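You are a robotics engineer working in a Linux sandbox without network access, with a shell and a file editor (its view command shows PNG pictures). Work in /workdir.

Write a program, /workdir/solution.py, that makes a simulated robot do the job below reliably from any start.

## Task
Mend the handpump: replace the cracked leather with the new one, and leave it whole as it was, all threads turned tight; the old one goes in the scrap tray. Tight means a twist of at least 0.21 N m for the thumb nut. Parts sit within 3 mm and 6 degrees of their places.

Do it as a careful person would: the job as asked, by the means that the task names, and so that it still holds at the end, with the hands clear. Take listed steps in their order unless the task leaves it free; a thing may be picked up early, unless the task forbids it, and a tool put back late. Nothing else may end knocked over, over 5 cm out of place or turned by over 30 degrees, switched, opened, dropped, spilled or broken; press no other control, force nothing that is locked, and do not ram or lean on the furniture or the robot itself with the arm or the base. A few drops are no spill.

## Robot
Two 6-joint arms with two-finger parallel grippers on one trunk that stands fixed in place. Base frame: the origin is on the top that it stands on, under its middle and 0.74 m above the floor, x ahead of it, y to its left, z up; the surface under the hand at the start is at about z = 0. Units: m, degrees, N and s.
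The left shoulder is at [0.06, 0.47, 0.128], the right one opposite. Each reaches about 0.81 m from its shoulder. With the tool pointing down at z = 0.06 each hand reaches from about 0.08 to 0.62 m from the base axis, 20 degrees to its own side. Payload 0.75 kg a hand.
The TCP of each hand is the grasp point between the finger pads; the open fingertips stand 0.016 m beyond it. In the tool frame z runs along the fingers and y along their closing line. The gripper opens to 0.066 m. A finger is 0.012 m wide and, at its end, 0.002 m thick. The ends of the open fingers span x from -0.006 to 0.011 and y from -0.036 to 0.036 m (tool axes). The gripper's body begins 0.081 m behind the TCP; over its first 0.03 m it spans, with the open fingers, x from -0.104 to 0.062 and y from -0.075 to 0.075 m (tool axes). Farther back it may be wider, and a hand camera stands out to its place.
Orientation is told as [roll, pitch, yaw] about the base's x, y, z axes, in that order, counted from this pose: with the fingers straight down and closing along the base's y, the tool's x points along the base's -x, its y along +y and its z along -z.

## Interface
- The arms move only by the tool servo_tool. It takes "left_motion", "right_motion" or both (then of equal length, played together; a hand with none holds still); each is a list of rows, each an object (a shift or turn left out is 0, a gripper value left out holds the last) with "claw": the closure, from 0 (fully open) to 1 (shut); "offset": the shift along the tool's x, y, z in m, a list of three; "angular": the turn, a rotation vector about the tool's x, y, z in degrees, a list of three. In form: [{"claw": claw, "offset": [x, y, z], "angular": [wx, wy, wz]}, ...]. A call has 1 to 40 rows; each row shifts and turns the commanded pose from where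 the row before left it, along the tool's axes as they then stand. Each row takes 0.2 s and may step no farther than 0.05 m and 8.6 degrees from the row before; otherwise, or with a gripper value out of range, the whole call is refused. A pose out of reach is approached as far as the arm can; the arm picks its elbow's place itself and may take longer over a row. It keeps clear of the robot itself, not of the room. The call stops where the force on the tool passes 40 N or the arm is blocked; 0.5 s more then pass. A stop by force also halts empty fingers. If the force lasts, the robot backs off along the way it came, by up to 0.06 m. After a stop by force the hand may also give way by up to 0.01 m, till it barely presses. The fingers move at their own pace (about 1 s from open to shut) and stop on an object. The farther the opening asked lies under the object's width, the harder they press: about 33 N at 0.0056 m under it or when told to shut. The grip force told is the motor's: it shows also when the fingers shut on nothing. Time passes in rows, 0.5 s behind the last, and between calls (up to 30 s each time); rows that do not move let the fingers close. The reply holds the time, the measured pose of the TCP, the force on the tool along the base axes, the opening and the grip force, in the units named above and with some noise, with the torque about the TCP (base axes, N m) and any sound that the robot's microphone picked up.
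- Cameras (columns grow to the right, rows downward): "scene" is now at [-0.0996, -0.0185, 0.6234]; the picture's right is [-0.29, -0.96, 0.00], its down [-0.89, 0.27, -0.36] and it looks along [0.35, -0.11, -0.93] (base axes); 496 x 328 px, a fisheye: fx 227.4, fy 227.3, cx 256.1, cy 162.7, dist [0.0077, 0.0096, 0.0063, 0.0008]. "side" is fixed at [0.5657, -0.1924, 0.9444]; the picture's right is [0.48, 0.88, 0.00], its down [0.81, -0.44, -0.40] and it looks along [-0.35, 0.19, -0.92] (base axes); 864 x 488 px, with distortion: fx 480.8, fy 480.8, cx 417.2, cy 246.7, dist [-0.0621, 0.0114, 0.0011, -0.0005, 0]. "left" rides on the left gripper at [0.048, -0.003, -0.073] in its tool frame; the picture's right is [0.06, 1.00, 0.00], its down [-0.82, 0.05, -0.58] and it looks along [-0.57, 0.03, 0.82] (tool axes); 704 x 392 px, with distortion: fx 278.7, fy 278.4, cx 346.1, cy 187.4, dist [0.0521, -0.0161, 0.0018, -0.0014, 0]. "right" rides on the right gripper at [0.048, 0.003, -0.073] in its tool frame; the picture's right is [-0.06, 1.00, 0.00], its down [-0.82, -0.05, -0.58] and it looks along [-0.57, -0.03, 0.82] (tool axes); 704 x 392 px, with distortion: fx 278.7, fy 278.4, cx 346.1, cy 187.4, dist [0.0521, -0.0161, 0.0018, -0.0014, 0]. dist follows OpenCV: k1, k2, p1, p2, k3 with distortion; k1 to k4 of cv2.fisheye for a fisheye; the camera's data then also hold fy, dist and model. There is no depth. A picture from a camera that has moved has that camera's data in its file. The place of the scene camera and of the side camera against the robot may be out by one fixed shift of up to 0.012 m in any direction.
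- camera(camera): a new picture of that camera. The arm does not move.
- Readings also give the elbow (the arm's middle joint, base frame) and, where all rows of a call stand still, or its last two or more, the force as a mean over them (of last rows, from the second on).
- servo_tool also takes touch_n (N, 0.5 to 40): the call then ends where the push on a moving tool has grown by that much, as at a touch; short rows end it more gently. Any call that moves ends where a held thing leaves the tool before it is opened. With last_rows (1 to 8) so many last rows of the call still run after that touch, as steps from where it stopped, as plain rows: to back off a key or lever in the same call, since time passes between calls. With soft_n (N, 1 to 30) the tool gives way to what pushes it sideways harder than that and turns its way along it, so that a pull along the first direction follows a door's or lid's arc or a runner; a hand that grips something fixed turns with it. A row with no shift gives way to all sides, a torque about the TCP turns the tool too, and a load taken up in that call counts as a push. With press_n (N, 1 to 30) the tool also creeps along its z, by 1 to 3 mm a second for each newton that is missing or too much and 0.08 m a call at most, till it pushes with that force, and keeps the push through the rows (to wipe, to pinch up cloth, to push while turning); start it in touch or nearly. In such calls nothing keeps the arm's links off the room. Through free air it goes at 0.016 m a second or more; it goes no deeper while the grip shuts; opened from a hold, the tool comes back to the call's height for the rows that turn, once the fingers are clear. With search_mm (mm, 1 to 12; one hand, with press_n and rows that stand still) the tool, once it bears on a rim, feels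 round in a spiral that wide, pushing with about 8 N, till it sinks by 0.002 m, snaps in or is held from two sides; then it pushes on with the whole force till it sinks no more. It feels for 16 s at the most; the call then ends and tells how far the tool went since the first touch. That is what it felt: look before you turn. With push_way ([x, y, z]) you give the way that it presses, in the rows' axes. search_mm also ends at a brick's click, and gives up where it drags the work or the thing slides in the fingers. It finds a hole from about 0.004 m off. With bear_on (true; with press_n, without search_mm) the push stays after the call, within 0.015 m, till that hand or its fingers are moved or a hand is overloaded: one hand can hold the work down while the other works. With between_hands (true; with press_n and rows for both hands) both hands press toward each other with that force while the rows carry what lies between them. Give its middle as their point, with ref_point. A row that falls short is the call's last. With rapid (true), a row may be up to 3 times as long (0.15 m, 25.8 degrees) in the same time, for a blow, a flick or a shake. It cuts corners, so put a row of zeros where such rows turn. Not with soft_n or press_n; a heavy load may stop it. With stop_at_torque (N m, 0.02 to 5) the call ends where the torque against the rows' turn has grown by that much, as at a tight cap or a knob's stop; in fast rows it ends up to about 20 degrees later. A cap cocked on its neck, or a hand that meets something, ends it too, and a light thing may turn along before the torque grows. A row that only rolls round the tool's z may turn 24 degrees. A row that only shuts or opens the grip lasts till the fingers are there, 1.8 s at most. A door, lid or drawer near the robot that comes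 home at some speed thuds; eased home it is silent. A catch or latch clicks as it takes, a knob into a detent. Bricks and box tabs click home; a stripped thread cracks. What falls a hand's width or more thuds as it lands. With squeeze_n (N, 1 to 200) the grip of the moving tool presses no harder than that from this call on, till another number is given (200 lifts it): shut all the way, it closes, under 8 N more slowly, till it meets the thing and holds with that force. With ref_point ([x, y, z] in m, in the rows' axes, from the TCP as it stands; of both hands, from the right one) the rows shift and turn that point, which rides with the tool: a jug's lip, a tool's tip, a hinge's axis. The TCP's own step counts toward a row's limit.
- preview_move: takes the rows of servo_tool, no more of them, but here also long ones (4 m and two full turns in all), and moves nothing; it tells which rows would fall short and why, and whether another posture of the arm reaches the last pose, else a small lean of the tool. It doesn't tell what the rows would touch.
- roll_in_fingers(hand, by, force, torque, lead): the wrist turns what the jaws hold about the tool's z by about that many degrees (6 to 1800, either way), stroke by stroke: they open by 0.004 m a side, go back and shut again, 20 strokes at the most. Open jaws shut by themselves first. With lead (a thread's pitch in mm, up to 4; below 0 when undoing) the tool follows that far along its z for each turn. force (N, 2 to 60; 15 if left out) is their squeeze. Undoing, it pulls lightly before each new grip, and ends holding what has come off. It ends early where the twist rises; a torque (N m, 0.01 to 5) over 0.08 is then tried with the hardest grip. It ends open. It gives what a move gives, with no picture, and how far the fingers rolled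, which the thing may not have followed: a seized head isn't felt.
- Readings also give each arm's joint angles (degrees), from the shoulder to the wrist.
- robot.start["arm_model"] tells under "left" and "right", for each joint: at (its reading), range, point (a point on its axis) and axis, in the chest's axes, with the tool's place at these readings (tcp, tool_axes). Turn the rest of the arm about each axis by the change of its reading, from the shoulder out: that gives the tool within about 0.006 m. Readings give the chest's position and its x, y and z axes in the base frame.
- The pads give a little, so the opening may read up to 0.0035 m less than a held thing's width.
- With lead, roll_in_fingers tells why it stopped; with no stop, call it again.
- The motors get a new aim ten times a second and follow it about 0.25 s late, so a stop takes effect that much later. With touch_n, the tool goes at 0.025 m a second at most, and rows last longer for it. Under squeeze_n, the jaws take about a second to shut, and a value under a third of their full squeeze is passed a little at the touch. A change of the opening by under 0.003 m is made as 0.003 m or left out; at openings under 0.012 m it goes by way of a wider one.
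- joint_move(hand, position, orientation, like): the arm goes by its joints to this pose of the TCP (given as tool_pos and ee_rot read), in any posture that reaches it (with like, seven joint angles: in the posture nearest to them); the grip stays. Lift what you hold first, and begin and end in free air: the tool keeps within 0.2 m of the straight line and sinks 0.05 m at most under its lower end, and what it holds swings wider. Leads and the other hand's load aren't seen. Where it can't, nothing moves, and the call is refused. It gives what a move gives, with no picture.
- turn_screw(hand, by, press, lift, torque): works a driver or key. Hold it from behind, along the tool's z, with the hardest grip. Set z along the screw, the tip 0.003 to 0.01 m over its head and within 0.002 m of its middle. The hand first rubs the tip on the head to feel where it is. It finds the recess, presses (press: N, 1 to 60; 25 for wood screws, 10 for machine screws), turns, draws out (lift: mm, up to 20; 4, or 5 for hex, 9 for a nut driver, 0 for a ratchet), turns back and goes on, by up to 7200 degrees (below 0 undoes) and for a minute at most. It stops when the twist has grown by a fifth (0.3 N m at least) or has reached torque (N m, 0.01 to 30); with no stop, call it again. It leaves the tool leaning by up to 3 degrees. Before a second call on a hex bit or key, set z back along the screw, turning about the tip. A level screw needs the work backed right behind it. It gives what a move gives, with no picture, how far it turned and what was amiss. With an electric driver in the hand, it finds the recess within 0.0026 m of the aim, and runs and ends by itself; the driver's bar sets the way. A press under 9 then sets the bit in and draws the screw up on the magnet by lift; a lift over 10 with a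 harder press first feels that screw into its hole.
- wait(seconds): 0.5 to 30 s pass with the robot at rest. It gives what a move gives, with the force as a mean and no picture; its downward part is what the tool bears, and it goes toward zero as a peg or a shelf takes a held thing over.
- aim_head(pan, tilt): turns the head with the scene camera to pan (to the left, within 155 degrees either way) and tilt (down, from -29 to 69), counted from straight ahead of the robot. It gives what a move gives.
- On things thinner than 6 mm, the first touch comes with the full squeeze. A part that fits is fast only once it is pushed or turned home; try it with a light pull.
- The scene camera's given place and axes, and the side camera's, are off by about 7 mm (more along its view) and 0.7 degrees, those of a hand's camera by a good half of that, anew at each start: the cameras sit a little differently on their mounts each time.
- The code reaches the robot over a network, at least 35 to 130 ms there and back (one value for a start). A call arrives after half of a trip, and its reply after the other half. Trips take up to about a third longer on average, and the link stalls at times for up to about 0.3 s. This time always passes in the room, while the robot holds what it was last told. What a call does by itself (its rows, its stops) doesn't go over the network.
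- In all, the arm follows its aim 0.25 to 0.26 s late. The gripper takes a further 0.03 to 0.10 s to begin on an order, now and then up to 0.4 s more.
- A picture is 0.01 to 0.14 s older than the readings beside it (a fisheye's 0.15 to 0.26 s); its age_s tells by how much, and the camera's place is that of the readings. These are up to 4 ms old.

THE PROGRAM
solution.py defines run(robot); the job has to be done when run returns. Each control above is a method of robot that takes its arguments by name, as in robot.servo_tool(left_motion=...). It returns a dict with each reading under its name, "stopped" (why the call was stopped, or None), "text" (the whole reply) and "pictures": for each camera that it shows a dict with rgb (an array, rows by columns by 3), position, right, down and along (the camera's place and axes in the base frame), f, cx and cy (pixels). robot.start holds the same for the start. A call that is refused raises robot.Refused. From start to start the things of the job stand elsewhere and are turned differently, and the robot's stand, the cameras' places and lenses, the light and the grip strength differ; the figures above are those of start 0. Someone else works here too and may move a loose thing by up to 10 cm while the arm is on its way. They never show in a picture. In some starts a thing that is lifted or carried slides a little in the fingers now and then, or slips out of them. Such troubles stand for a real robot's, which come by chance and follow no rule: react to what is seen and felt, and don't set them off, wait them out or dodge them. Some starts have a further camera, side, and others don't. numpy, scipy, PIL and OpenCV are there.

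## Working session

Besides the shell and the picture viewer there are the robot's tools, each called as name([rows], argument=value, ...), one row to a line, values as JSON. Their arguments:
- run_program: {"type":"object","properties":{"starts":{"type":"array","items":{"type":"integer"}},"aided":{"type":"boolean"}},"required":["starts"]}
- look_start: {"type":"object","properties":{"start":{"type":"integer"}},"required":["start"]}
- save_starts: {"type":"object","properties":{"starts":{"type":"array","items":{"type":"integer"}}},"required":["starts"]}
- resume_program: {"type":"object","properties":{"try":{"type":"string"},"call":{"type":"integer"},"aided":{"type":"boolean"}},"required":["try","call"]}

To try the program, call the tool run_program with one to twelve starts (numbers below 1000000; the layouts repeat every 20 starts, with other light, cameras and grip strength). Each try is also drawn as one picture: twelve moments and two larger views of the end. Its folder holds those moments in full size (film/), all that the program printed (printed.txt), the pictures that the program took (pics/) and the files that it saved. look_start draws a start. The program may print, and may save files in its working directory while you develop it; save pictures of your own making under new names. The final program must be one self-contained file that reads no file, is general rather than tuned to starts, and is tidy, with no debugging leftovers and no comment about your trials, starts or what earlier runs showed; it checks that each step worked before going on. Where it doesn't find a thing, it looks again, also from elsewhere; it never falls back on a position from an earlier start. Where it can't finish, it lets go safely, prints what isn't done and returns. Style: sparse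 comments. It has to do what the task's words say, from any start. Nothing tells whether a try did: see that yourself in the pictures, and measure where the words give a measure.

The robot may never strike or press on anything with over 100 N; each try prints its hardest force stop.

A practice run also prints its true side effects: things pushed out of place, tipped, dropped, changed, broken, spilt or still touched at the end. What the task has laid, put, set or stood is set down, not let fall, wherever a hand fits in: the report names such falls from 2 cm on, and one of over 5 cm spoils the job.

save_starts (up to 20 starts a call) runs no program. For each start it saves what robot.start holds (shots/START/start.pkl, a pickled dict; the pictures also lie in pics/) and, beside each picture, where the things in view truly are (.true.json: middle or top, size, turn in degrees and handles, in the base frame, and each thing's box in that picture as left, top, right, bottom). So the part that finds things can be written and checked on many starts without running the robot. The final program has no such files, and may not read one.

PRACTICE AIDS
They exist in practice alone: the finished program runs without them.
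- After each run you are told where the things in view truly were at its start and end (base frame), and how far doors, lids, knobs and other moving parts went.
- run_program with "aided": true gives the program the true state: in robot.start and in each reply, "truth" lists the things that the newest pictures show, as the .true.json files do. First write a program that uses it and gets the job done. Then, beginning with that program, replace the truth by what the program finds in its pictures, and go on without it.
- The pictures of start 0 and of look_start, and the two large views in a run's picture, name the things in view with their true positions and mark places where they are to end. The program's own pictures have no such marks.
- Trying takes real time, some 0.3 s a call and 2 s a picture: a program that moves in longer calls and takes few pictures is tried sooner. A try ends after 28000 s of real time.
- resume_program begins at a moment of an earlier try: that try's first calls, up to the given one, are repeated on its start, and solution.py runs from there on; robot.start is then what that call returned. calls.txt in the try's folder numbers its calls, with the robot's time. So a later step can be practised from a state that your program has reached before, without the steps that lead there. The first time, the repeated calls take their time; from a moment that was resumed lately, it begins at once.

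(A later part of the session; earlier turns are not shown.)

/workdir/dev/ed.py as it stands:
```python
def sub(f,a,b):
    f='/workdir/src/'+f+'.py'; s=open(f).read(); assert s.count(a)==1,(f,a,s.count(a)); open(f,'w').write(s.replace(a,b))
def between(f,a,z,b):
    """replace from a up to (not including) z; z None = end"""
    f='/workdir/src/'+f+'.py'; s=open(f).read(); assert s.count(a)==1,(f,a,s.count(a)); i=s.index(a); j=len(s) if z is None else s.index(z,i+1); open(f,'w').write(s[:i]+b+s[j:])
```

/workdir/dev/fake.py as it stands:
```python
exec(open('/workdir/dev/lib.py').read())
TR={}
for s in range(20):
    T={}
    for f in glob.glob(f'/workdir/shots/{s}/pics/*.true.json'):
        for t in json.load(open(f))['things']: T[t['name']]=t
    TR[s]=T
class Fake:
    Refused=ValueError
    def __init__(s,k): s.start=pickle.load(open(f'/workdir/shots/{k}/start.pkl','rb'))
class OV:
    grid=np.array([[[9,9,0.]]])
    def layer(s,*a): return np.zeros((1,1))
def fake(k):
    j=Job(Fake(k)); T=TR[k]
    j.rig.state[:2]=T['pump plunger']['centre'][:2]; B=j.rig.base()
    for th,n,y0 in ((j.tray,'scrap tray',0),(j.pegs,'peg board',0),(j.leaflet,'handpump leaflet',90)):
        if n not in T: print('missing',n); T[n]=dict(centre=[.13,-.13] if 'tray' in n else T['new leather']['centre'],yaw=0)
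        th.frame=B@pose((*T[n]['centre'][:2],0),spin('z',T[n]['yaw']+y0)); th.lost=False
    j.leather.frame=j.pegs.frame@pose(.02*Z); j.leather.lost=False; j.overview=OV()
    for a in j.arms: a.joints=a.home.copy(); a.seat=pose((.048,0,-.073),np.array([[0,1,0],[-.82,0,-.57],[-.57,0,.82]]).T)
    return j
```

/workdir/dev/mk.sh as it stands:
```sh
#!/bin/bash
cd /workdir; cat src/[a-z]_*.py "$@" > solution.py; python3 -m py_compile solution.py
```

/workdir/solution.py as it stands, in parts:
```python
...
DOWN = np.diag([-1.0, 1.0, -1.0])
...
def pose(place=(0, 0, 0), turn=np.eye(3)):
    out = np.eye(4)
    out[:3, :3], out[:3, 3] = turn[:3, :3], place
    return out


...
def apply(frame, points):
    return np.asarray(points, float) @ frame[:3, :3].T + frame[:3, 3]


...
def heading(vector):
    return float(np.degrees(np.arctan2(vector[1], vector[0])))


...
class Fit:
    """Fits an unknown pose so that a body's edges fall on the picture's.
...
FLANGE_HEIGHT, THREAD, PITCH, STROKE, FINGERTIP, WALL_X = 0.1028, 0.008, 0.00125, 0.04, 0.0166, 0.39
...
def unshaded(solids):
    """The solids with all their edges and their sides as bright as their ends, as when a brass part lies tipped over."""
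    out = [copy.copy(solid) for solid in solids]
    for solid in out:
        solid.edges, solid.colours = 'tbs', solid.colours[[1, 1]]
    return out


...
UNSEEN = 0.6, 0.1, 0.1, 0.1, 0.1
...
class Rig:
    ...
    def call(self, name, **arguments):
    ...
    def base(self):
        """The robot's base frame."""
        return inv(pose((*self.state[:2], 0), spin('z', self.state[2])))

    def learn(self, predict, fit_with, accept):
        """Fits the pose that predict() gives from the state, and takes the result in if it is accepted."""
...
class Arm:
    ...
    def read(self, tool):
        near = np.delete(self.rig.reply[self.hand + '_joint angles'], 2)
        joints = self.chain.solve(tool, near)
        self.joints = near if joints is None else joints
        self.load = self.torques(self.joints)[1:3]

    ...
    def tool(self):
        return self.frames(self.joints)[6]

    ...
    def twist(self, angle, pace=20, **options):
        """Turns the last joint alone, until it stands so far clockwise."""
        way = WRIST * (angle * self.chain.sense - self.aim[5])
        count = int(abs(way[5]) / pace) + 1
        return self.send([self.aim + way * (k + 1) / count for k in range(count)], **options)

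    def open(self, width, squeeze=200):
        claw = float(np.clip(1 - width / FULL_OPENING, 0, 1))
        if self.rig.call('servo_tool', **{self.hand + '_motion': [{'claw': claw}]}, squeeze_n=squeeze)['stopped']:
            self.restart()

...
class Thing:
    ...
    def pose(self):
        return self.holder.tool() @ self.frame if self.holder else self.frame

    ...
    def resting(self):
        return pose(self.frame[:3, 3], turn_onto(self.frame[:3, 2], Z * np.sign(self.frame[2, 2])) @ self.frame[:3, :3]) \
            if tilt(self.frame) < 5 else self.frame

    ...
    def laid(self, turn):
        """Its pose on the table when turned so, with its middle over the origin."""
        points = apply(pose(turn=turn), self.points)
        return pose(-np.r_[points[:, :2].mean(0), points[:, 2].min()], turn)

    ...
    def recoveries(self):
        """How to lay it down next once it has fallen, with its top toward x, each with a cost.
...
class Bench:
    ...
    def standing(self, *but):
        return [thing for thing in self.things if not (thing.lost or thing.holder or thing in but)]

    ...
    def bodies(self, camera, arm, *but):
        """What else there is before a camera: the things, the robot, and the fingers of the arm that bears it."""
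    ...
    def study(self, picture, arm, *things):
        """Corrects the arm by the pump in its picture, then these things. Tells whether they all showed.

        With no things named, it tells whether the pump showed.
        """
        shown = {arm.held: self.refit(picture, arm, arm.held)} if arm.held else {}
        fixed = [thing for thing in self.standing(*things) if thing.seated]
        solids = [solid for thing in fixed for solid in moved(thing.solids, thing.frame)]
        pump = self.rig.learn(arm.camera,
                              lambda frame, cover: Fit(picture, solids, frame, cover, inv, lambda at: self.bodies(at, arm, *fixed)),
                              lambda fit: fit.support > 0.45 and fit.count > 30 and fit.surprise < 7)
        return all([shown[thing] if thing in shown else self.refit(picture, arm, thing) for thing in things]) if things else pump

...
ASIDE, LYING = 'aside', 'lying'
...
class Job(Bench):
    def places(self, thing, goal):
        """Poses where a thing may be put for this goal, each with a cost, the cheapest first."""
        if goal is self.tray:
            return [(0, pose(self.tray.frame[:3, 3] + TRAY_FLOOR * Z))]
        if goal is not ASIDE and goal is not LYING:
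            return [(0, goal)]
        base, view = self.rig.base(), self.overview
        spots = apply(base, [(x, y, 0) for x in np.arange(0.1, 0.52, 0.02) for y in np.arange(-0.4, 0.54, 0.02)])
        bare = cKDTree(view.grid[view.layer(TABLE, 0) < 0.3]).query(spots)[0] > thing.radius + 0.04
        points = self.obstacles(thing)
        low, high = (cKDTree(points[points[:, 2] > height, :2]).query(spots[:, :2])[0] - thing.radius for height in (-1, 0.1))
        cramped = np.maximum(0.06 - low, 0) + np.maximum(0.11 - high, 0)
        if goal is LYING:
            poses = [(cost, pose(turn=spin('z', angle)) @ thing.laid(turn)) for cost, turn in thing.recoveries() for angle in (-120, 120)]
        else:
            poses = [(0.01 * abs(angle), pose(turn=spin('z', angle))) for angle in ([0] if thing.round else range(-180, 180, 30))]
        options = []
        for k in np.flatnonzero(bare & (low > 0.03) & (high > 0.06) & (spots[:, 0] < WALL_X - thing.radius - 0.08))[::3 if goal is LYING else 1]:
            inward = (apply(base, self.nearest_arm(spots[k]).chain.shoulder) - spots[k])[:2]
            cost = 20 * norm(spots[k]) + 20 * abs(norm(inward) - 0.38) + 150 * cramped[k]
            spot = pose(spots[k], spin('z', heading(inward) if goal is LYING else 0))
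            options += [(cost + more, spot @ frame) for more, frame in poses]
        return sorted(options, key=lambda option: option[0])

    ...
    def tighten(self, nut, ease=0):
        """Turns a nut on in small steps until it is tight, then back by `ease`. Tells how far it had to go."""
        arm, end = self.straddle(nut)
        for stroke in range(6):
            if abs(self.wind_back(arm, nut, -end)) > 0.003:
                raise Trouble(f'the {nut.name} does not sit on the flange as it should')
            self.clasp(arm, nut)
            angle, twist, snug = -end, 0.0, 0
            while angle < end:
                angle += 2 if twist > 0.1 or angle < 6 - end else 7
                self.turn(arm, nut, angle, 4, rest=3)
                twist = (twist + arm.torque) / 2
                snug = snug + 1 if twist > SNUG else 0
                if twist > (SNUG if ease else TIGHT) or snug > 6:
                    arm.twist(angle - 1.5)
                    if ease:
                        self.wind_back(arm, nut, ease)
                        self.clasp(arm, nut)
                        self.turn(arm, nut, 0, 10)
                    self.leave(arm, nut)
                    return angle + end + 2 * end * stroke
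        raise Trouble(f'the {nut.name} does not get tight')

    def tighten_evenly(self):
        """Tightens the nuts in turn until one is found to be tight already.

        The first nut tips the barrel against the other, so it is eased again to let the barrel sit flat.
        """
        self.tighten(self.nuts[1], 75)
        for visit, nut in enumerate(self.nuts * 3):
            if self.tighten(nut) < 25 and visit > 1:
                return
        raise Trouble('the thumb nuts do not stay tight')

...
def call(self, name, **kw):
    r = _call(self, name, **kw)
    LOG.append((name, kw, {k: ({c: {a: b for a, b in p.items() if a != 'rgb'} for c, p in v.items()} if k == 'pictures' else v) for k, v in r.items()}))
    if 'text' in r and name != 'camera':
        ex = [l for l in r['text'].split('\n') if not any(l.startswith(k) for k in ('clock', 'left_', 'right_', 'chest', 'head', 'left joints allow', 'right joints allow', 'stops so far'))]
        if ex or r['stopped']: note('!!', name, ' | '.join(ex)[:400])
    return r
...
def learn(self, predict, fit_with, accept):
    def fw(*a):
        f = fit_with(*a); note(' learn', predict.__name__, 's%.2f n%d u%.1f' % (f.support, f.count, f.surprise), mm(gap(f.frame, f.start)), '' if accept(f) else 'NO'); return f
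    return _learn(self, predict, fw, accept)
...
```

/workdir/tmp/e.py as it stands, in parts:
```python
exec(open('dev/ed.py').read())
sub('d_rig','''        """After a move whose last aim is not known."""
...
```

View /workdir/runs/041_start266/film.png

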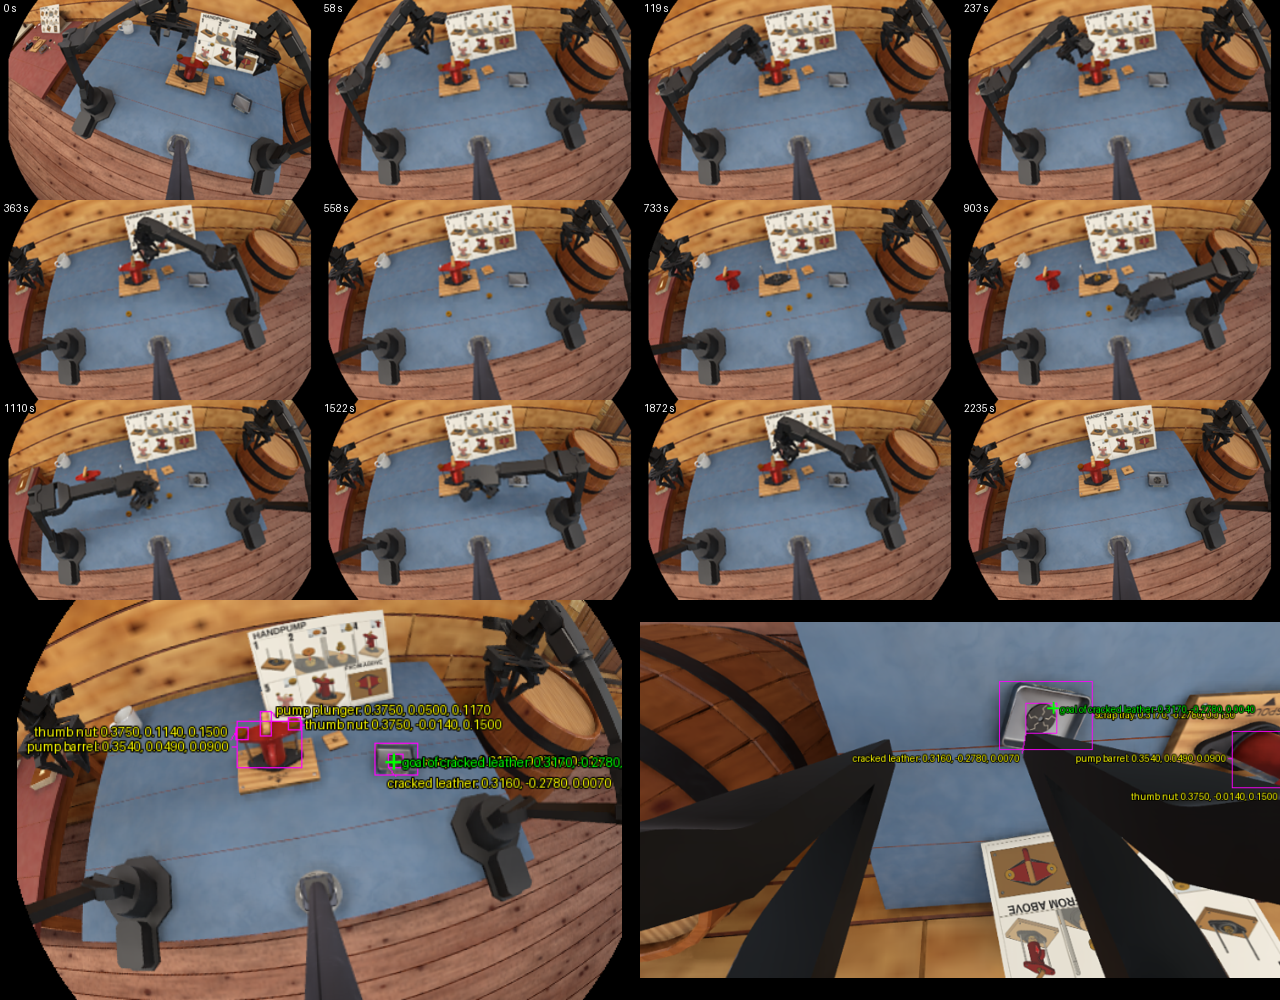

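```bash
cd /workdir; cat src/b_vis.py
```

```text
# ---------------------------------------------------------------- solids

COLOURS = {'table': (100, 130, 165), 'wood': (210, 160, 100), 'red': (160, 45, 38), 'iron': (58, 56, 56),
           'brass': (175, 130, 40), 'knurl': (100, 63, 18), 'shade': (45, 36, 15), 'bore': (50, 35, 20),
           'steel': (105, 100, 98), 'thread': (150, 145, 140), 'hole': (70, 50, 55), 'paint': (65, 55, 42),
           'leather': (215, 140, 70), 'cracked': (66, 62, 58), 'tin': (118, 128, 142), 'paper': (230, 225, 210),
           'finger': (35, 35, 36), 'glare': (255, 250, 215)}


class Solid:
    """A convex outline drawn out along z, to `top` if it tapers.

    `edges` names those to fit: top, bottom and sides; a capital counts an end only while it faces the eye.
    """

    def __init__(self, outline, z0, z1, colour, edges='tbs', frame=np.eye(4), side=None, top=None):
        count = len(outline)
        self.edges = edges
        self.low = apply(frame, np.c_[outline, np.full(count, z0)])
        self.high = apply(frame, np.c_[outline if top is None else top, np.full(count, z1)])
        self.colours = np.array([COLOURS[side or colour], COLOURS[colour]], float)
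        self.along = np.roll(self.low, -1, 0) - self.low
        self.normals = np.vstack([unit(np.cross(self.along, self.high - self.low)), -frame[:3, 2], frame[:3, 2]])
        self.offsets = (self.normals * np.vstack([self.low, self.low[0], self.high[0]])).sum(1)

    def hit(self, eye, rays):
        """Distance along each ray to the solid (inf for a miss), and whether it meets an end face."""
        speed = rays @ self.normals.T
        reach = (self.offsets - self.normals @ eye) / np.where(np.abs(speed) < 1e-9, 1e-9, speed)
        enter = np.where(speed < 0, reach, -np.inf)
        near, far = enter.max(1), np.where(speed >= 0, reach, np.inf).min(1)
        return np.where((near <= far) & (near > 0), near, np.inf), enter.argmax(1) >= len(self.low)

    def at(self, index, height):
        corner = np.floor(index).astype(int)
        part, height = (index - corner)[:, None], height[:, None]
        first, second = (self.low[k] * (1 - height) + self.high[k] * height for k in (corner, (corner + 1) % len(self.low)))
        return first * (1 - part) + second * part

    def samples(self, eye, pitch):
        """Places (outline index, height) and directions of points on the edges that may show from eye."""
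        facing = self.normals @ eye > self.offsets
        front = facing[:-2]
        pitch *= norm(eye - (self.low + self.high).mean(0) / 2)
        found = [np.zeros((0, 5))]
        for height, name, ring in ((1, 't', self.high), (0, 'b', self.low)):
            if name in self.edges or (name.upper() in self.edges and facing[height - 2]):
                run = np.r_[0, np.cumsum(np.linalg.norm(np.roll(ring, -1, 0) - ring, axis=1))]
                count = int(np.clip(run[-1] / pitch, 10, 160))
                index = np.interp((np.arange(count) + 0.5) / count * run[-1], run, np.arange(len(run)))
                index = index[front[index.astype(int)] | facing[height - 2]]
                found.append(np.c_[index, index * 0 + height, unit(self.along[index.astype(int)])])
        if 's' in self.edges:
            for corner in np.flatnonzero(front != np.roll(front, 1)):
                way = self.high[corner] - self.low[corner]
                count = min(int(norm(way) / pitch), 40)
                heights = (np.arange(count) + 0.5) / max(count, 1)
                found.append(np.c_[np.full(count, corner), heights, np.tile(unit(way), (count, 1))])
        found = np.vstack(found)
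        return found[:, 0], found[:, 1], found[:, 2:]


def circle(radius, x=0.0, y=0.0, count=36):
    angle = np.arange(count) * 2 * np.pi / count
    radius /= np.sqrt(np.cos(np.pi / count))
    return np.c_[x + radius * np.cos(angle), y + radius * np.sin(angle)]


def box(x0, x1, y0, y1):
    return [(x0, y0), (x1, y0), (x1, y1), (x0, y1)]


# ---------------------------------------------------------------- pictures

class Picture:
    def __init__(self, shot):
        axes = np.array([shot['right'], shot['down'], shot['along']], float).T
        self.told = pose(shot['position'], Rotation.from_matrix(axes).as_matrix())
        self.rgb = np.asarray(shot['rgb'])[..., :3]
        self.focal = np.array([shot['f'], shot.get('fy', shot['f'])])
        self.centre = np.array([shot['cx'], shot['cy']])
        self.dist = np.r_[np.asarray(shot.get('dist', []), float), np.zeros(5)][:5]
        self.fisheye = shot.get('model') == 'fisheye'
        self.size = np.array(self.rgb.shape[1::-1])
        smooth = cv2.GaussianBlur(self.rgb.astype(np.float32), (0, 0), 0.7)
        self.smooth = smooth * np.float32(125 / np.percentile(smooth.mean(2), 75))

    def bend(self, flat):
        square = (flat ** 2).sum(-1, keepdims=True)
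        if self.fisheye:
            angle = np.arctan(np.sqrt(square))
            return unit(flat) * angle * np.polyval([*self.dist[3::-1], 1], angle ** 2)
        k1, k2, p1, p2, k3 = self.dist
        skew = np.array([p2, p1])
        capped = np.minimum(square, 3.0)
        return flat * (1 + capped * (k1 + capped * (k2 + capped * k3)) + 2 * (flat @ skew)[..., None]) + capped * skew

    def pixels(self, points):
        """Pixels of points given in the camera's frame."""
        return self.bend(points[..., :2] / np.maximum(points[..., 2:], 1e-3)) * self.focal + self.centre

    def rays(self, pixels):
        bent = (np.asarray(pixels, float) - self.centre) / self.focal
        if self.fisheye:
            size = angle = np.linalg.norm(bent, axis=-1, keepdims=True)
            for _ in range(8):
                angle = size / np.polyval([*self.dist[3::-1], 1], angle ** 2)
            return np.concatenate([unit(bent) * np.sin(angle), np.cos(angle)], -1)
        flat = bent
        for _ in range(6):
            flat = flat + bent - self.bend(flat)
        return unit(np.concatenate([flat, np.ones_like(flat[..., :1])], -1))

    def inside(self, pixels, margin=3):
        return ((pixels > margin) & (pixels < self.size - 1 - margin)).all(-1)

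    def colour(self, pixels):
        pixels = np.asarray(pixels, np.float32)
        return cv2.remap(self.smooth, pixels[..., 0], pixels[..., 1], cv2.INTER_LINEAR, borderMode=cv2.BORDER_REPLICATE)


def cast(bodies, rays):
    """Depth, colour and number of the first solid that each ray meets. bodies: (solids, pose in the camera)."""
    depth, which = np.full(len(rays), np.inf), np.full(len(rays), -1)
    colour = np.tile(np.array(COLOURS['table'], float), (len(rays), 1))
    number = 0
    for solids, frame in bodies:
        eye, local = inv(frame)[:3, 3], rays @ frame[:3, :3]
        for solid in solids:
            reach, end = solid.hit(eye, local)
            nearer = reach < depth
            depth[nearer], which[nearer], colour[nearer] = reach[nearer], number, solid.colours[end[nearer].astype(int)]
            number += 1
    return depth, colour, which


class Edges:
    """The points on a body's edges that show in a picture, with the change of colour to expect across each."""

    def __init__(self, picture, solids, frame, others, spacing=4.0):
        eye = inv(frame)[:3, 3]
        rows = [np.zeros((0, 9))]
        for number, solid in enumerate(solids):
            index, height, way = solid.samples(eye, spacing / picture.focal[0])
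            rows.append(np.c_[solid.at(index, height), way, index * 0 + number, index, height])
        rows = np.vstack(rows)
        seen = apply(frame, rows[:, :3])
        keep = picture.inside(picture.pixels(seen)) & (seen[:, 2] > 0.02)
        rows, seen = rows[keep], seen[keep]
        pixels = picture.pixels(seen)
        along = unit(picture.pixels(apply(frame, rows[:, :3] + 1e-4 * rows[:, 3:6])) - pixels)
        normals = along[:, ::-1] * [1, -1]
        rays = picture.rays(np.vstack([pixels - 1.2 * normals, pixels + 1.2 * normals]))
        depth, colour, which = (np.array(np.split(a, 2)) for a in cast([(solids, frame)] + others, rays))
        own = which == rows[:, 6]
        clear = own | (depth > np.linalg.norm(seen, axis=1) - 0.004)
        keep = own.any(0) & clear.all(0)
        self.points, self.normals, self.rows = rows[keep, :3], normals[keep], rows[keep, 6:]
        shining = np.where((colour == COLOURS['brass']).all(-1, keepdims=True), COLOURS['glare'], colour)
        self.changes = np.array([colour[1] - colour[0], shining[1] - shining[0]])[:, keep]
        self.signed = np.linalg.norm(self.changes[0], axis=1) > 45

    def profiles(self, picture, pixels, reach):
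        """Edge strength along each normal, from -reach to reach in half pixels."""
        steps = np.arange(-2 * reach - 1, 2 * reach + 2) / 2
        spots = pixels[:, None] + steps[:, None] * self.normals[:, None]
        side = self.normals[:, None, ::-1] * [1, -1]
        colour = sum(picture.colour(spots + k * side) for k in (-1, 0, 1)) / 3
        slope = colour[:, 2:] - colour[:, :-2]
        signed = (slope * unit(self.changes)[:, :, None]).sum(-1).max(0, initial=0)
        strength = np.where(self.signed[:, None], signed, 0.6 * np.linalg.norm(slope, axis=-1))
        return strength * picture.inside(spots[:, 1:-1], 0)

    def match(self, picture, pixels, reach):
        """Offset to the best edge near each point, and its weight."""
        strength = self.profiles(picture, pixels, reach)
        steps = np.arange(-2 * reach, 2 * reach + 1) / 2
        peaks = (strength[:, 1:-1] >= strength[:, 2:]) & (strength[:, 1:-1] > strength[:, :-2])
        score = peaks * strength[:, 1:-1] * np.exp(-0.5 * (steps[1:-1] / (0.7 * reach)) ** 2)
        best, rows = score.argmax(1) + 1, np.arange(len(pixels))
        before, top, after = (strength[rows, best + k] for k in (-1, 0, 1))
        offset = steps[best] + 0.25 * np.clip((after - before) / np.maximum(2 * top - before - after, 1e-6), -2, 2)
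        return offset, (score.max(1) > 0) * np.clip((top - 4) / 12, 0, 1)


class Fit:
    """Fits an unknown pose so that a body's edges fall on the picture's.

    `frame` is the first guess and `cover` the covariance of its error (see nudged). place(frame) gives
    the body's pose in the camera, others(frame) the other bodies there. `support` is the share of the
    edges that were met, `count` their number.
    """

    def __init__(self, picture, solids, frame, cover, place, others):
        self.picture, self.solids, self.place, self.others = picture, solids, place, others
        self.start, self.root = frame, np.linalg.cholesky(cover)
        self.frame, self.cover, self.support, self.count, self.surprise = frame, cover, 0.0, 0, 0.0
        results = [result for result in map(self.refine, self.guesses()) if result]
        if results:
            _, step, known, self.support, self.count = max(results, key=lambda result: result[0])
            self.frame, self.surprise = self.at(step), norm(step)
            self.cover = self.root @ np.linalg.inv(known) @ self.root.T

    @property
    def merit(self):
        """The support, less a share for lying far from the guess."""
        return (self.support - 0.035 * self.surprise) * (self.count >= 12)

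    def at(self, step):
        return nudged(self.start, self.root @ step)

    def linear(self, edges, step):
        def pixels(at):
            return self.picture.pixels(apply(self.place(self.at(at)), edges.points))
        now = pixels(step)
        return now, np.stack([(pixels(step + 0.01 * axis) - now) / 0.01 for axis in np.eye(6)], -1)

    def find_edges(self, step, spacing=4.0):
        return Edges(self.picture, self.solids, self.place(self.at(step)), self.others(self.at(step)), spacing)

    def guesses(self):
        """Likely steps, from a random search that narrows down on ever sharper edge profiles."""
        rng = np.random.default_rng(0)
        edges = self.find_edges(np.zeros(6), 6.0)
        if len(edges.points) < 8:
            return []
        pixels, slope = self.linear(edges, np.zeros(6))
        wide = float(np.median(np.linalg.norm(slope, axis=(1, 2))))
        if wide < 1.5:
            return [np.zeros(6)]
        dx, dy = (cv2.Sobel(self.picture.smooth, cv2.CV_32F, *k, scale=1 / 8) for k in ((1, 0), (0, 1)))
        ways = np.round(np.arctan2(edges.normals[:, 1], edges.normals[:, 0]) / (np.pi / 8)).astype(int) % 8
        both = np.sqrt((dx ** 2 + dy ** 2).sum(-1))
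        maps = []
        for way in np.arange(8) * np.pi / 8:
            across = np.linalg.norm(dx * np.float32(np.cos(way)) + dy * np.float32(np.sin(way)), axis=-1)
            maps.append((across / (both + 1e-3)) ** 8 * np.clip((both - 3) / 15, 0, 1))
        steps = rng.normal(size=(3000, 6)) * 1.2
        blur = max(wide / 5, 1.5)
        for _ in range(7):
            soft = np.array([cv2.GaussianBlur(m, (0, 0), blur) - cv2.GaussianBlur(m, (0, 0), 3 * blur) for m in maps]) * blur
            spots = np.round(pixels + np.einsum('nij,kj->kni', slope, steps, optimize=True)).astype(int)
            u, v = np.clip(spots[..., 0], 0, soft.shape[2] - 1), np.clip(spots[..., 1], 0, soft.shape[1] - 1)
            score = soft[ways, v, u].mean(1) - 0.004 * (steps ** 2).sum(1)
            order = np.argsort(-score)
            best = []
            for k in order[:400]:
                if all(np.abs(spots[k] - spots[j]).mean() > 1.2 * blur for j in best):
                    best.append(k)
                    if len(best) == 12:
                        break
            best = steps[best]
            if blur <= 1.5:
                break
            flat = np.einsum('nij,ni->nj', slope, edges.normals)
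            cover = np.linalg.inv(flat.T @ flat / len(flat) / (1.3 * blur) ** 2 + np.eye(6) * 2)
            steps = np.repeat(best, 150, 0) + rng.multivariate_normal(np.zeros(6), cover / 2, 150 * len(best))
            blur = max(blur * 0.6, 1.5)
        return [np.zeros(6)] + list(best[:3])

    def refine(self, step):
        for reach, fresh in ((6, True), (4, False), (3, True), (2, False), (2, False)):
            if fresh:
                edges = self.find_edges(step)
                if len(edges.points) < 8:
                    return None
            pixels, slope = self.linear(edges, step)
            offset, weight = edges.match(self.picture, pixels, reach)
            slope = np.einsum('nij,ni->nj', slope, edges.normals)
            change = np.zeros(6)
            for _ in range(6):
                robust = weight / (1 + ((offset - slope @ change) / (0.25 * reach)) ** 2) ** 2
                known = (slope.T * robust) @ slope / 1.5 ** 2 + np.eye(6)
                change = np.linalg.solve(known, (slope.T * robust) @ offset / 1.5 ** 2 - step)
            step = step + change
        good = weight * np.exp(-0.5 * ((offset - slope @ change) / 0.7) ** 2)
        support = float(np.average(good, weights=edges.signed + 0.02))
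        return good.sum() - 0.3 * len(good) - 0.5 * step @ step, step, known, support, int(good.sum())
```

```bash
cd /workdir; cat src/b_xfind.py src/c_kin.py; dev/mk.sh; python3 - <<'E'
import ast,re,collections
s=open('/workdir/solution.py').read(); t=ast.parse(s)
defs=collections.Counter(); uses=collections.Counter()
for n in ast.walk(t):
    if isinstance(n,(ast.FunctionDef,ast.ClassDef)): defs[n.name]+=1
    elif isinstance(n,ast.Name): (defs if isinstance(n.ctx,ast.Store) else uses)[n.id]+=1
    elif isinstance(n,ast.Attribute): (defs if isinstance(n.ctx,ast.Store) else uses)[n.attr]+=1
    elif isinstance(n,ast.alias): defs[(n.asname or n.name)]+=1
print('unused',[k for k in defs if not uses[k]])
for f in ast.walk(t):
    if isinstance(f,ast.FunctionDef):
        st={n.id for n in ast.walk(f) if isinstance(n,ast.Name) and isinstance(n.ctx,ast.Store)}|{a.arg for a in f.args.args}
        ld={n.id for n in ast.walk(f) if isinstance(n,ast.Name) and isinstance(n.ctx,ast.Load)}
        if st-ld-{'_','self'}: print(f.name,st-ld)
print(max(map(len,s.split('\n'))), sum(len(l)>130 for l in s.split('\n')))
print([l.strip() for l in s.split('\n') if '#' in l])
E
```

```text
# ---------------------------------------------------------------- finding things by their colours

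TABLE, RED, WARM, GREY, PALE = range(5)
UNSEEN = 0.6, 0.1, 0.1, 0.1, 0.1


def tones(colours):
    """How much each colour is the table's, red, warm (wood, brass, leather), grey and pale, each from 0 to 1."""
    def above(value, edge, width):
        return np.clip((value - edge) / width + 0.5, 0, 1)
    r, g, b = np.moveaxis(np.asarray(colours, np.float32) + 5, -1, 0)
    cool = (b - r) / (r + g + b)
    table, hot = above(cool, 0.1, 0.05), above(-cool, 0.1, 0.07)
    red, plain = hot * above((r - g) / (r - b + 1e-3), 0.8, 0.15), 1 - table - hot
    return np.stack([table, red, hot - red, 0.99 * plain, plain * above(g, 140, 40)], -1)


def balanced(picture):
    """A picture's colours without the cast that shows on the table."""
    colours = picture.smooth
    bluish = colours[colours[..., 2] > 1.1 * colours[..., 0] + 5]
    if len(bluish) < 0.02 * picture.size.prod():
        return colours
    return colours * np.median(unit(np.array(COLOURS['table'])) / unit(bluish + 1), 0)


def strays(picture, camera, known, solids):
    """The three likeliest points on the known bodies that are hidden by something with these solids' colours."""
    pixels = np.stack(np.meshgrid(*(np.arange(0, size, 3) for size in picture.size)), -1)
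    rays, hues = picture.rays(pixels.reshape(-1, 2)), unit(balanced(picture)[::3, ::3].reshape(-1, 3) + 3)
    depth, expected, _ = cast(known, rays)
    own = {tuple(colour) for solid in solids for colour in solid.colours}
    unlike = np.min([np.linalg.norm(hues - unit(np.array(colour)), axis=1) for colour in own], 0)
    odd = np.zeros(len(rays), np.float32)
    for colour in set(map(tuple, expected[np.isfinite(depth) & (depth > 0.15)])) - own - {COLOURS['paper']}:
        here = (expected == colour).all(1) & np.isfinite(depth)
        odd[here] = np.linalg.norm(hues[here] - np.median(hues[here], 0), axis=1) > unlike[here] + 0.02
    odd = odd.reshape(pixels.shape[:2])
    score, points = ((cv2.GaussianBlur(odd, (0, 0), 3) - cv2.GaussianBlur(odd, (0, 0), 9)).ravel() * np.isfinite(depth)), []
    while len(points) < 3 and score.max() > 0.15:
        best = score.argmax()
        points.append(apply(camera, rays[best] * depth[best]))
        score[rays @ rays[best] > np.cos(0.07)] = 0
    return points


def corners(solids):
    return np.vstack([ring for solid in solids for ring in (solid.low, solid.high)])


def marks(solids, eye, pitch):
    """Points that show from the eye on a thing and on the table at its foot, and the tone to expect at each."""
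    shadow = corners(solids)
    shadow = eye + (shadow - eye) * eye[2] / np.maximum(eye[2] - shadow[:, 2:], 0.3 * eye[2])
    spans = [np.arange(np.floor(low / pitch) - 3, np.ceil(high / pitch) + 4) * pitch
             for low, high in zip(shadow.min(0)[:2], shadow.max(0)[:2])]
    grid = np.stack(np.meshgrid(*spans, [0]), -1)[:, :, 0]
    points = grid.reshape(-1, 3)
    rays = unit(points - eye)
    depth, colour, which = cast([(solids, pose(-eye))], rays)
    hit = which >= 0
    points[hit] = eye + rays[hit] * depth[hit, None]
    from_any, from_foot = (cv2.distanceTransform(np.uint8(~part).reshape(grid.shape[:2]), cv2.DIST_L2, 3).ravel()
                           for part in (hit, hit & (points[:, 2] < 0.07)))
    keep = hit | ((from_any > 1.2) & (from_foot < 3))
    return points[keep], tones(colour[keep]).argmax(1)


class TopView:
    """A picture's tones laid out over the table, within `reach` of a place. Known bodies are left out."""

    def __init__(self, picture, camera, middle, reach, cell, known=()):
        self.picture, self.camera, self.middle, self.cell = picture, camera, np.r_[middle[:2], 0], cell
        steps = np.arange(-reach, reach, cell)
        self.grid = np.stack(np.meshgrid(steps, steps, [0]), -1)[:, :, 0] + self.middle
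        self.layers, self.tones = {}, tones(balanced(picture))
        paper = np.uint8(self.tones[..., PALE] > 0.5)
        cv2.drawContours(paper, cv2.findContours(paper, cv2.RETR_EXTERNAL, cv2.CHAIN_APPROX_SIMPLE)[0], -1, 1, cv2.FILLED)
        self.tones[..., PALE] = paper
        hidden = np.zeros_like(paper)
        for solids, frame in known:
            for solid in solids:
                seen = apply(frame, skin([solid]))
                seen = seen[seen[:, 2] > 0.3 * np.linalg.norm(seen, axis=1)]
                if len(seen):
                    cv2.fillConvexPoly(hidden, cv2.convexHull(picture.pixels(seen).astype(np.int32)), 1)
        self.tones[cv2.dilate(hidden, np.ones((3, 3))) > 0] = UNSEEN

    def layer(self, tone, height):
        if (tone, height) not in self.layers:
            pixels = self.picture.pixels(apply(inv(self.camera), self.grid + height * Z)).astype(np.float32)
            self.layers[tone, height] = cv2.remap(self.tones[..., tone].copy(), pixels, None, cv2.INTER_LINEAR, borderValue=UNSEEN[tone])
        return self.layers[tone, height]

    def score(self, solids, pitch):
        points, expected = marks(solids, self.camera[:3, 3] - self.middle, pitch)
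        heights, counts = np.round(points[:, 2] / 0.015) * 0.015, np.bincount(expected)
        weights = counts[expected] ** -0.5 / np.sqrt(counts).sum()
        cells = np.round(points[:, :2] / self.cell).astype(int)
        half, score = np.abs(cells).max(), 0
        for tone, height in set(zip(expected, heights)):
            chosen, kernel = (expected == tone) & (heights == height), np.zeros((2 * half + 1,) * 2, np.float32)
            np.add.at(kernel, tuple(cells[chosen].T[::-1] + half), weights[chosen])
            score += cv2.filter2D(self.layer(tone, height), -1, kernel, borderType=cv2.BORDER_CONSTANT)
        return score

    def find(self, solids, stances):
        """The three best places for a thing on the table: for each, the likely poses with their scores from 0 to 1."""
        size = np.ptp(corners(solids)[:, :2], axis=0).min()
        scores = [np.array([self.score(moved(solids, stance), max(size / 12, self.cell)) for stance in side]) for side in stances]
        best, places = np.vstack(scores).max(0), []
        for _ in range(3):
            near = np.linalg.norm(self.grid - self.grid.reshape(-1, 3)[best.argmax()], axis=-1) < 0.7 * size
            poses = []
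            for side, score in zip(stances, scores):
                local = score[:, near] * (best[near] > 0)
                tops = local.max(1)
                tops *= tops >= np.maximum(np.roll(tops, 1), np.roll(tops, -1))
                poses += [(tops[k], shifted(side[k], self.grid[near][local[k].argmax()])) for k in np.argsort(-tops)[:3]]
            places.append(sorted(poses, key=lambda option: -option[0]))
            best[near] = 0
        return places


def headings(first, last, step):
    return [pose(turn=rot(angle * Z)) for angle in range(first, last, step)]

# ---------------------------------------------------------------- the arm's joints

LINKS = np.array([(0, 0, 0), (0, 0, 0), (0.0595, 0, 0.3), (0, 0, 0.2), (0, 0, 0.1), (0, 0, 0.1048), (0, 0, 0.095)])
MASSES = ((1, (0.02, 0, 0.2), 0.8), (2, (0, 0, 0.1), 0.32), (3, (0, 0, 0.05), 0.41), (4, (0, 0, 0.04), 0.11), (5, (-0.015, 0, 0), 0.6))


def spin(axis, angle):
    c, s = np.cos(np.radians(angle)), np.sin(np.radians(angle))
    return np.array([[c, 0, s], [0, 1, 0], [-s, 0, c]] if axis == 'y' else [[c, -s, 0], [s, c, 0], [0, 0, 1]])


class Chain:
    def __init__(self, start, hand):
        model = start['arm_model'][hand]
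        self.shoulder = np.add(start['chest position'], model['point'][1])
        self.sense = np.sign(model['axis'][0][2])
        self.limits = np.delete(model['range'], 2, 0).T

    def frames(self, joints):
        """The frames of the six links and of the tool."""
        frame, out = pose(self.shoulder), []
        for link, axis, angle in zip(LINKS, 'zyyzyzz', [*joints, 0]):
            frame = frame @ pose(link, spin(axis, angle * self.sense if axis == 'z' else angle))
            out.append(frame)
        return out

    def axes(self, frames):
        return np.array([f[:3, 1] if axis == 'y' else f[:3, 2] * self.sense for f, axis in zip(frames, 'zyyzyz')])

    def jacobian(self, frames):
        """How the tool moves for each degree of each joint."""
        axes = self.axes(frames)
        return np.c_[np.radians(np.cross(axes, frames[6][:3, 3] - [f[:3, 3] for f in frames[:6]])), axes].T

    def loads(self, frames):
        """The torque of the arm's weight at each joint."""
        places = np.array([apply(frames[link], place) for link, place, _ in MASSES])
        forces = np.array([-9.81 * mass * Z for _, _, mass in MASSES])
        return np.array([np.cross(places[max(k - 1, 0):] - frames[k][:3, 3], forces[max(k - 1, 0):]).sum(0) @ axis
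                         for k, axis in enumerate(self.axes(frames))])

    def solve(self, tool, near):
        """The joint angles for a tool pose that lie nearest to `near`, or None out of reach."""
        wrist = apply(tool, [0, 0, -LINKS[5:, 2].sum()]) - self.shoulder
        upper, fore, length = norm(LINKS[2]), LINKS[3:5, 2].sum(), norm(wrist)
        if not 0.1 < length < upper + fore - 1e-5:
            return None
        crank = np.degrees(np.arctan2(LINKS[2, 0], LINKS[2, 2]))
        bend = np.degrees(np.arccos((length ** 2 - upper ** 2 - fore ** 2) / (2 * upper * fore)))
        rise = np.degrees(np.arccos((length ** 2 + upper ** 2 - fore ** 2) / (2 * upper * length)))
        swing, lift = heading(wrist), np.degrees(np.arccos(wrist[2] / length)) - rise - crank
        rest = (spin('z', swing) @ spin('y', lift + bend + crank)).T @ tool[:3, :3]
        roll, pitch, twist = heading(rest[:2, 2]), np.degrees(np.arccos(np.clip(rest[2, 2], -1, 1))), heading(rest[2, :2] * [-1, 1])
        options = [np.array([swing * self.sense, lift, bend + crank, (roll + flip) * self.sense, pitch * sign, (twist + flip) * self.sense])
                   for flip, sign in ((0, 1), (180, -1))]
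        return min((near + wrap(option - near) for option in options), key=lambda joints: np.abs(joints - near)[3:5].sum())

    def room(self, joints):
        """Degrees left to the end of a joint, the stretched elbow, the straight wrist or the hand's bracket meeting the forearm."""
        return min((joints - self.limits[0]).min(), (self.limits[1] - joints).min(), joints[2] - 20, joints[4] - 10,
                   max(101 - joints[4], 135 - abs(joints[5])))
unused ['__init__', 'RED', 'WARM', 'GREY', '_']
145 14
['# ---------------------------------------------------------------- poses (4 x 4, metres, degrees)', '# ---------------------------------------------------------------- solids', '# ---------------------------------------------------------------- pictures', '# ---------------------------------------------------------------- shapes of the things', "# The pump's frame: on the table under the valve's pin, x away from the spout, y along the studs.", "# Each part's frame is the middle of its underside.", '# ---------------------------------------------------------------- finding things by their colours', "# ---------------------------------------------------------------- the arm's joints", '# ---------------------------------------------------------------- the robot, and where its hands truly are', 'SOFTNESS = np.array([0, 0.2, 0.145, 0.7, 0.7, 0])  # how far a joint sags from its aim for each N m', 'DRAG = np.array([0.1, 0.95, 0.33, 0.1, 0.15, 0.12])  # how far a joint that has slid trails its aim', 'JUMP = np.array([0.12, 0.24, 0.18, 0.3, 0.3, 0.3])  # the least that a sticking joint moves', 'LEVERS = np.array([8.0, 8.0, 6.0, 3.5, 3.5, 0.8])  # mm at the fingers for each degree', '# ---------------------------------------------------------------- things, and the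 room between them', "SWEEP = np.array([9.0, 9.0, 7.0, 4.0, 4.0, 2.0])  # mm at the hand's farthest corner for each degree", '# ---------------------------------------------------------------- looking and getting about', 'fit.support -= 0.1 * tipped  # a bare outline is met more easily', '# ---------------------------------------------------------------- the job']
```

```bash
cd /workdir; cp -r src src_bak8; grep -n '.\{131,\}' src/*.py
```

```text
src/b_world.py:105:BARREL_SIDES = [(x, side * y, z) for x, y, z in ((-0.79, 0.47, 0.39), (-0.6, 0.73, -0.33), (0.97, 0.24, -0.03)) for side in (-1, 1)]
src/b_xfind.py:94:            self.layers[tone, height] = cv2.remap(self.tones[..., tone].copy(), pixels, None, cv2.INTER_LINEAR, borderValue=UNSEEN[tone])
src/c_kin.py:5:MASSES = ((1, (0.02, 0, 0.2), 0.8), (2, (0, 0, 0.1), 0.32), (3, (0, 0, 0.05), 0.41), (4, (0, 0, 0.04), 0.11), (5, (-0.015, 0, 0), 0.6))
src/c_kin.py:54:        roll, pitch, twist = heading(rest[:2, 2]), np.degrees(np.arccos(np.clip(rest[2, 2], -1, 1))), heading(rest[2, :2] * [-1, 1])
src/c_kin.py:55:        options = [np.array([swing * self.sense, lift, bend + crank, (roll + flip) * self.sense, pitch * sign, (twist + flip) * self.sense])
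src/c_kin.py:60:        """Degrees left to the end of a joint, the stretched elbow, the straight wrist or the hand's bracket meeting the forearm."""
src/d_rig.py:286:        self.rig.call('servo_tool', **{self.hand + '_motion': [{}, {}]}, press_n=8, search_mm=4, push_way=(-self.tool()[2, :3]).tolist())
src/f_bench.py:36:        return np.vstack([apply(self.rig.base(), self.trunk)] + [apply(thing.frame, thing.points) for thing in self.standing(*but)])
src/f_bench.py:51:        fit = Fit(picture, unshaded(thing.solids) if tipped else thing.solids, frame, cover, lambda at: outer @ at, lambda at: others)
src/f_bench.py:62:            flipped = [(thing.resting() @ pose(thing.points[:, 2].max() * Z, DOWN), near)] if thing.symmetric and thing.sides else []
src/f_bench.py:104:                              lambda frame, cover: Fit(picture, solids, frame, cover, inv, lambda at: self.bodies(at, arm, *fixed)),
src/g_job.py:23:            poses = [(cost, pose(turn=spin('z', angle)) @ thing.laid(turn)) for cost, turn in thing.recoveries() for angle in (-120, 120)]
src/g_job.py:27:        for k in np.flatnonzero(bare & (low > 0.03) & (high > 0.06) & (spots[:, 0] < WALL_X - thing.radius - 0.08))[::3 if goal is LYING else 1]:
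src/g_job.py:280:        """Brings the hand that reaches it best over a nut on its stud. Tells the arm, and how far its wrist may turn either way."""
```

```bash
cd /workdir; python3 - <<'E'
exec(open('dev/ed.py').read())
sub('b_world',"(0.97, 0.24, -0.03)) for side in (-1, 1)]","(0.97, 0.24, -0.03))\n                for side in (-1, 1)]")
sub('b_xfind',"""cv2.INTER_LINEAR, borderValue=UNSEEN[tone])""","""cv2.INTER_LINEAR,
                                                  borderValue=UNSEEN[tone])""")
sub('c_kin',"(3, (0, 0, 0.05), 0.41), (4,","(3, (0, 0, 0.05), 0.41),\n          (4,")
sub('c_kin',"""        roll, pitch, twist = heading(rest[:2, 2]), np.degrees(np.arccos(np.clip(rest[2, 2], -1, 1))), heading(rest[2, :2] * [-1, 1])
        options = [np.array([swing * self.sense, lift, bend + crank, (roll + flip) * self.sense, pitch * sign, (twist + flip) * self.sense])
""","""        roll, twist = heading(rest[:2, 2]), heading(rest[2, :2] * [-1, 1])
        pitch = np.degrees(np.arccos(np.clip(rest[2, 2], -1, 1)))
        senses = np.array([self.sense, 1, 1, self.sense, 1, self.sense])
        options = [senses * [swing, lift, bend + crank, roll + flip, pitch * sign, twist + flip]
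""")
sub('c_kin',"Degrees left to the end of a joint, the stretched elbow, the straight wrist or the hand's bracket meeting the forearm.","Degrees left to a joint's end, the stretched elbow, the straight wrist or the hand meeting the forearm.")
sub('d_rig',"""        self.rig.call('servo_tool', **{self.hand + '_motion': [{}, {}]}, press_n=8, search_mm=4, push_way=(-self.tool()[2, :3]).tolist())
""","""        down = (-self.tool()[2, :3]).tolist()
        self.rig.call('servo_tool', **{self.hand + '_motion': [{}, {}]}, press_n=8, search_mm=4, push_way=down)
""")
sub('f_bench',"""        return np.vstack([apply(self.rig.base(), self.trunk)] + [apply(thing.frame, thing.points) for thing in self.standing(*but)])
""","""        things = [apply(thing.frame, thing.points) for thing in self.standing(*but)]
        return np.vstack([apply(self.rig.base(), self.trunk)] + things)
""")
sub('f_bench',"""        fit = Fit(picture, unshaded(thing.solids) if tipped else thing.solids, frame, cover, lambda at: outer @ at, lambda at: others)
""","""        solids = unshaded(thing.solids) if tipped else thing.solids
        fit = Fit(picture, solids, frame, cover, lambda at: outer @ at, lambda at: others)
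""")
sub('f_bench',"""            flipped = [(thing.resting() @ pose(thing.points[:, 2].max() * Z, DOWN), near)] if thing.symmetric and thing.sides else []
""","""            on_head = thing.resting() @ pose(thing.points[:, 2].max() * Z, DOWN)
            flipped = [(on_head, near)] if thing.symmetric and thing.sides else []
""")
sub('f_bench',"""        pump = self.rig.learn(arm.camera,
                              lambda frame, cover: Fit(picture, solids, frame, cover, inv, lambda at: self.bodies(at, arm, *fixed)),
                              lambda fit: fit.support > 0.45 and fit.count > 30 and fit.surprise < 7)
""","""        pump = self.rig.learn(
            arm.camera, lambda frame, cover: Fit(picture, solids, frame, cover, inv, lambda at: self.bodies(at, arm, *fixed)),
            lambda fit: fit.support > 0.45 and fit.count > 30 and fit.surprise < 7)
""")
sub('g_job',"""@ thing.laid(turn)) for cost, turn in thing.recoveries() for angle in (-120, 120)]""","""@ thing.laid(turn))
                     for cost, turn in thing.recoveries() for angle in (-120, 120)]""")
sub('g_job',"""        options = []
        for k in np.flatnonzero(bare & (low > 0.03) & (high > 0.06) & (spots[:, 0] < WALL_X - thing.radius - 0.08))[::3 if goal is LYING else 1]:
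""","""        free, options = bare & (low > 0.03) & (high > 0.06) & (spots[:, 0] < WALL_X - thing.radius - 0.08), []
        for k in np.flatnonzero(free)[::3 if goal is LYING else 1]:
""")
sub('g_job',"Brings the hand that reaches it best over a nut on its stud. Tells the arm, and how far its wrist may turn either way.","Brings the handier arm over a nut on its stud. Tells the arm, and how far its wrist may turn either way.")
E
dev/mk.sh; grep -n '.\{131,\}' solution.py; cat dev/t3.py | head -30; time python3 dev/t3.py 0 6 9 2>&1 | tail -20
```

```text
exec(open('/workdir/dev/fake.py').read())
for k in map(int,sys.argv[1:]):
    j=fake(k); out='%2d '%k; t0=time.time(); slow=0
    out+=' '.join('%s'%[j.astride(a,n,0,0)[0] for a in j.arms] for n in j.nuts)
    steps=[(j.nuts[0],ASIDE),(j.nuts[1],ASIDE),(j.barrel,ASIDE),(j.weight,ASIDE),(j.cracked,j.tray),(j.leather,j.seats[j.cracked]),(j.weight,j.seats[j.weight]),(j.barrel,j.seats[j.barrel])]+[(n,shifted(j.seats[n],.008*Z)) for n in j.nuts]
    for n in j.nuts: n.frame=shifted(n.frame,.008*Z)
    for th,goal in steps:
        try:
            t1=time.time()
            arm,grip=j.choose(th,goal); pts=j.obstacles(th); sp=Space(arm,pts,th.grip.opening)
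            rise=j.hover(th,th.frame,pts); s0=sp.rate(j.grasp(th,grip),rise)
            s1,place=j.best_place(sp,th,grip,j.places(th,goal)); slow=max(slow,time.time()-t1)
            arm.joints=arm.home.copy(); q=arm.joints_for(shifted(th.frame@grip,rise*Z))
            r0=Space(arm,j.obstacles(),th.grip.opening).route(q); arm.joints=q
            th.frame=inv(grip); th.holder=arm
            r1=Space(arm,pts,th.grip.width,th).route(arm.joints_for(shifted(place,j.hover(th,place,pts)*Z)@grip))
            th.holder=None; th.frame=place
            out+='|%s%s%d %.0f/%.0f r%d,%d c%.0f'%(th.name[:2],arm.hand[0].upper(),tilt(grip),s0,s1,len(r0),len(r1),1e3*min(c for _,c in r0+r1))
            if goal is ASIDE: out+=' @%.2f,%.2f'%tuple(place[:2,3])
        except Trouble as e: out+='|FAIL '+str(e); th.holder=None; th.lost=True
    print(out,'%.0fs max %.0f'%(time.time()-t0,slow),flush=True)
 0 [0, inf] [8, 2]|leL0 20/17 r1,2 c23 @-0.17,0.07|riR14 20/16 r1,2 c19 @-0.11,-0.19|baL14 21/15 r1,4 c13 @0.05,0.25|weL0 16/16 r4,2 c11 @-0.15,-0.03|crR10 7/18 r3,5 c9|neR25 19/10 r1,4 c10|weL0 21/16 r1,4 c11|baL14 21/21 r1,5 c13|leL0 21/20 r1,3 c23|riR14 21/20 r1,3 c19 61s max 6
 6 [0, inf] [8, 2]|leL0 20/17 r1,2 c23 @-0.17,0.07|riR14 20/16 r1,2 c19 @-0.11,-0.19|baL14 21/15 r1,4 c13 @0.05,0.25|weL0 16/16 r4,2 c11 @-0.15,-0.03|crR10 7/18 r3,4 c9|neR25 19/10 r1,4 c10|weL0 21/16 r1,4 c11|baL14 21/21 r1,5 c13|leL0 21/20 r1,3 c23|riR14 21/20 r1,3 c19 67s max 8
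 9 [0, 25] [0, 0]|leL0 20/16 r1,3 c22 @0.13,0.14|riL0 20/15 r1,4 c21 @0.21,0.18|baL0 21/12 r1,4 c13 @0.23,0.34|weL5 17/15 r3,3 c11 @-0.05,-0.18|crR4 10/18 r3,5 c10|neL0 17/14 r3,4 c10|weL5 20/17 r3,5 c11|baL0 21/21 r1,4 c13|leL0 21/20 r1,4 c23|riL0 21/20 r1,5 c23 90s max 8
real	3m40.084s
user	3m38.502s
sys	0m1.396s
```

```bash
cd /workdir; tail -22 runs/041_start266/calls.txt | cut -c1-220; md5sum solution.py; tail -5 solution.py
```

```text
1340 2197.9 s servo_tool
1341 2198.8 s joint_move
1342 2206.4 s servo_tool
1343 2206.4 s camera
1344 2208.3 s servo_tool
1345 2209.4 s servo_tool
1346 2210.2 s servo_tool
1347 2212.4 s servo_tool
1348 2212.5 s camera
1349 2214.0 s servo_tool
1350 2215.2 s servo_tool
1351 2216.6 s servo_tool
1352 2217.9 s servo_tool
1353 2219.3 s servo_tool
1354 2220.1 s servo_tool
1355 2221.1 s servo_tool
1356 2222.1 s servo_tool
1357 2223.4 s servo_tool
1358 2224.5 s servo_tool
1359 2225.5 s joint_move
1360 2234.1 s servo_tool
1361 2235.4 s servo_tool
2bb36868d832d327627ff48cf92da1f1  solution.py
            job.persist(job.park, arm)
        print('The pump is mended.')
    except Trouble as trouble:
        print(f'Stopped: {trouble}. Not done:', '; '.join(step[0] for step in steps) or 'take the hands away')
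        job.give_up()
```

```bash
cd /workdir; python3 - <<'E'
exec(open('dev/ed.py').read())
sub('g_job','then back by `ease`. Tells how far it had to go."""','then back by `ease`. Tells how far it went, and the twist."""')
sub('g_job',"return angle + end + 2 * end * stroke","return angle + end + 2 * end * stroke, twist")
sub('g_job',"""        for visit, nut in enumerate(self.nuts * 3):
            if self.tighten(nut) < 25 and visit > 1:
                return
""","""        twists = {}
        for visit, nut in enumerate(self.nuts * 3):
            angle, twists[nut] = self.tighten(nut)
            if angle < 25 and visit > 1:
                print('The thumb nuts are tight at', ' and '.join(f'{twist:.2f}' for twist in twists.values()), 'N m.')
                return
""")
E
dev/mk.sh; md5sum solution.py; cp solution.py tmp/final_a.py
```

```text
84c759b1912c85a6f62cdada6ab70c7c  solution.py
```

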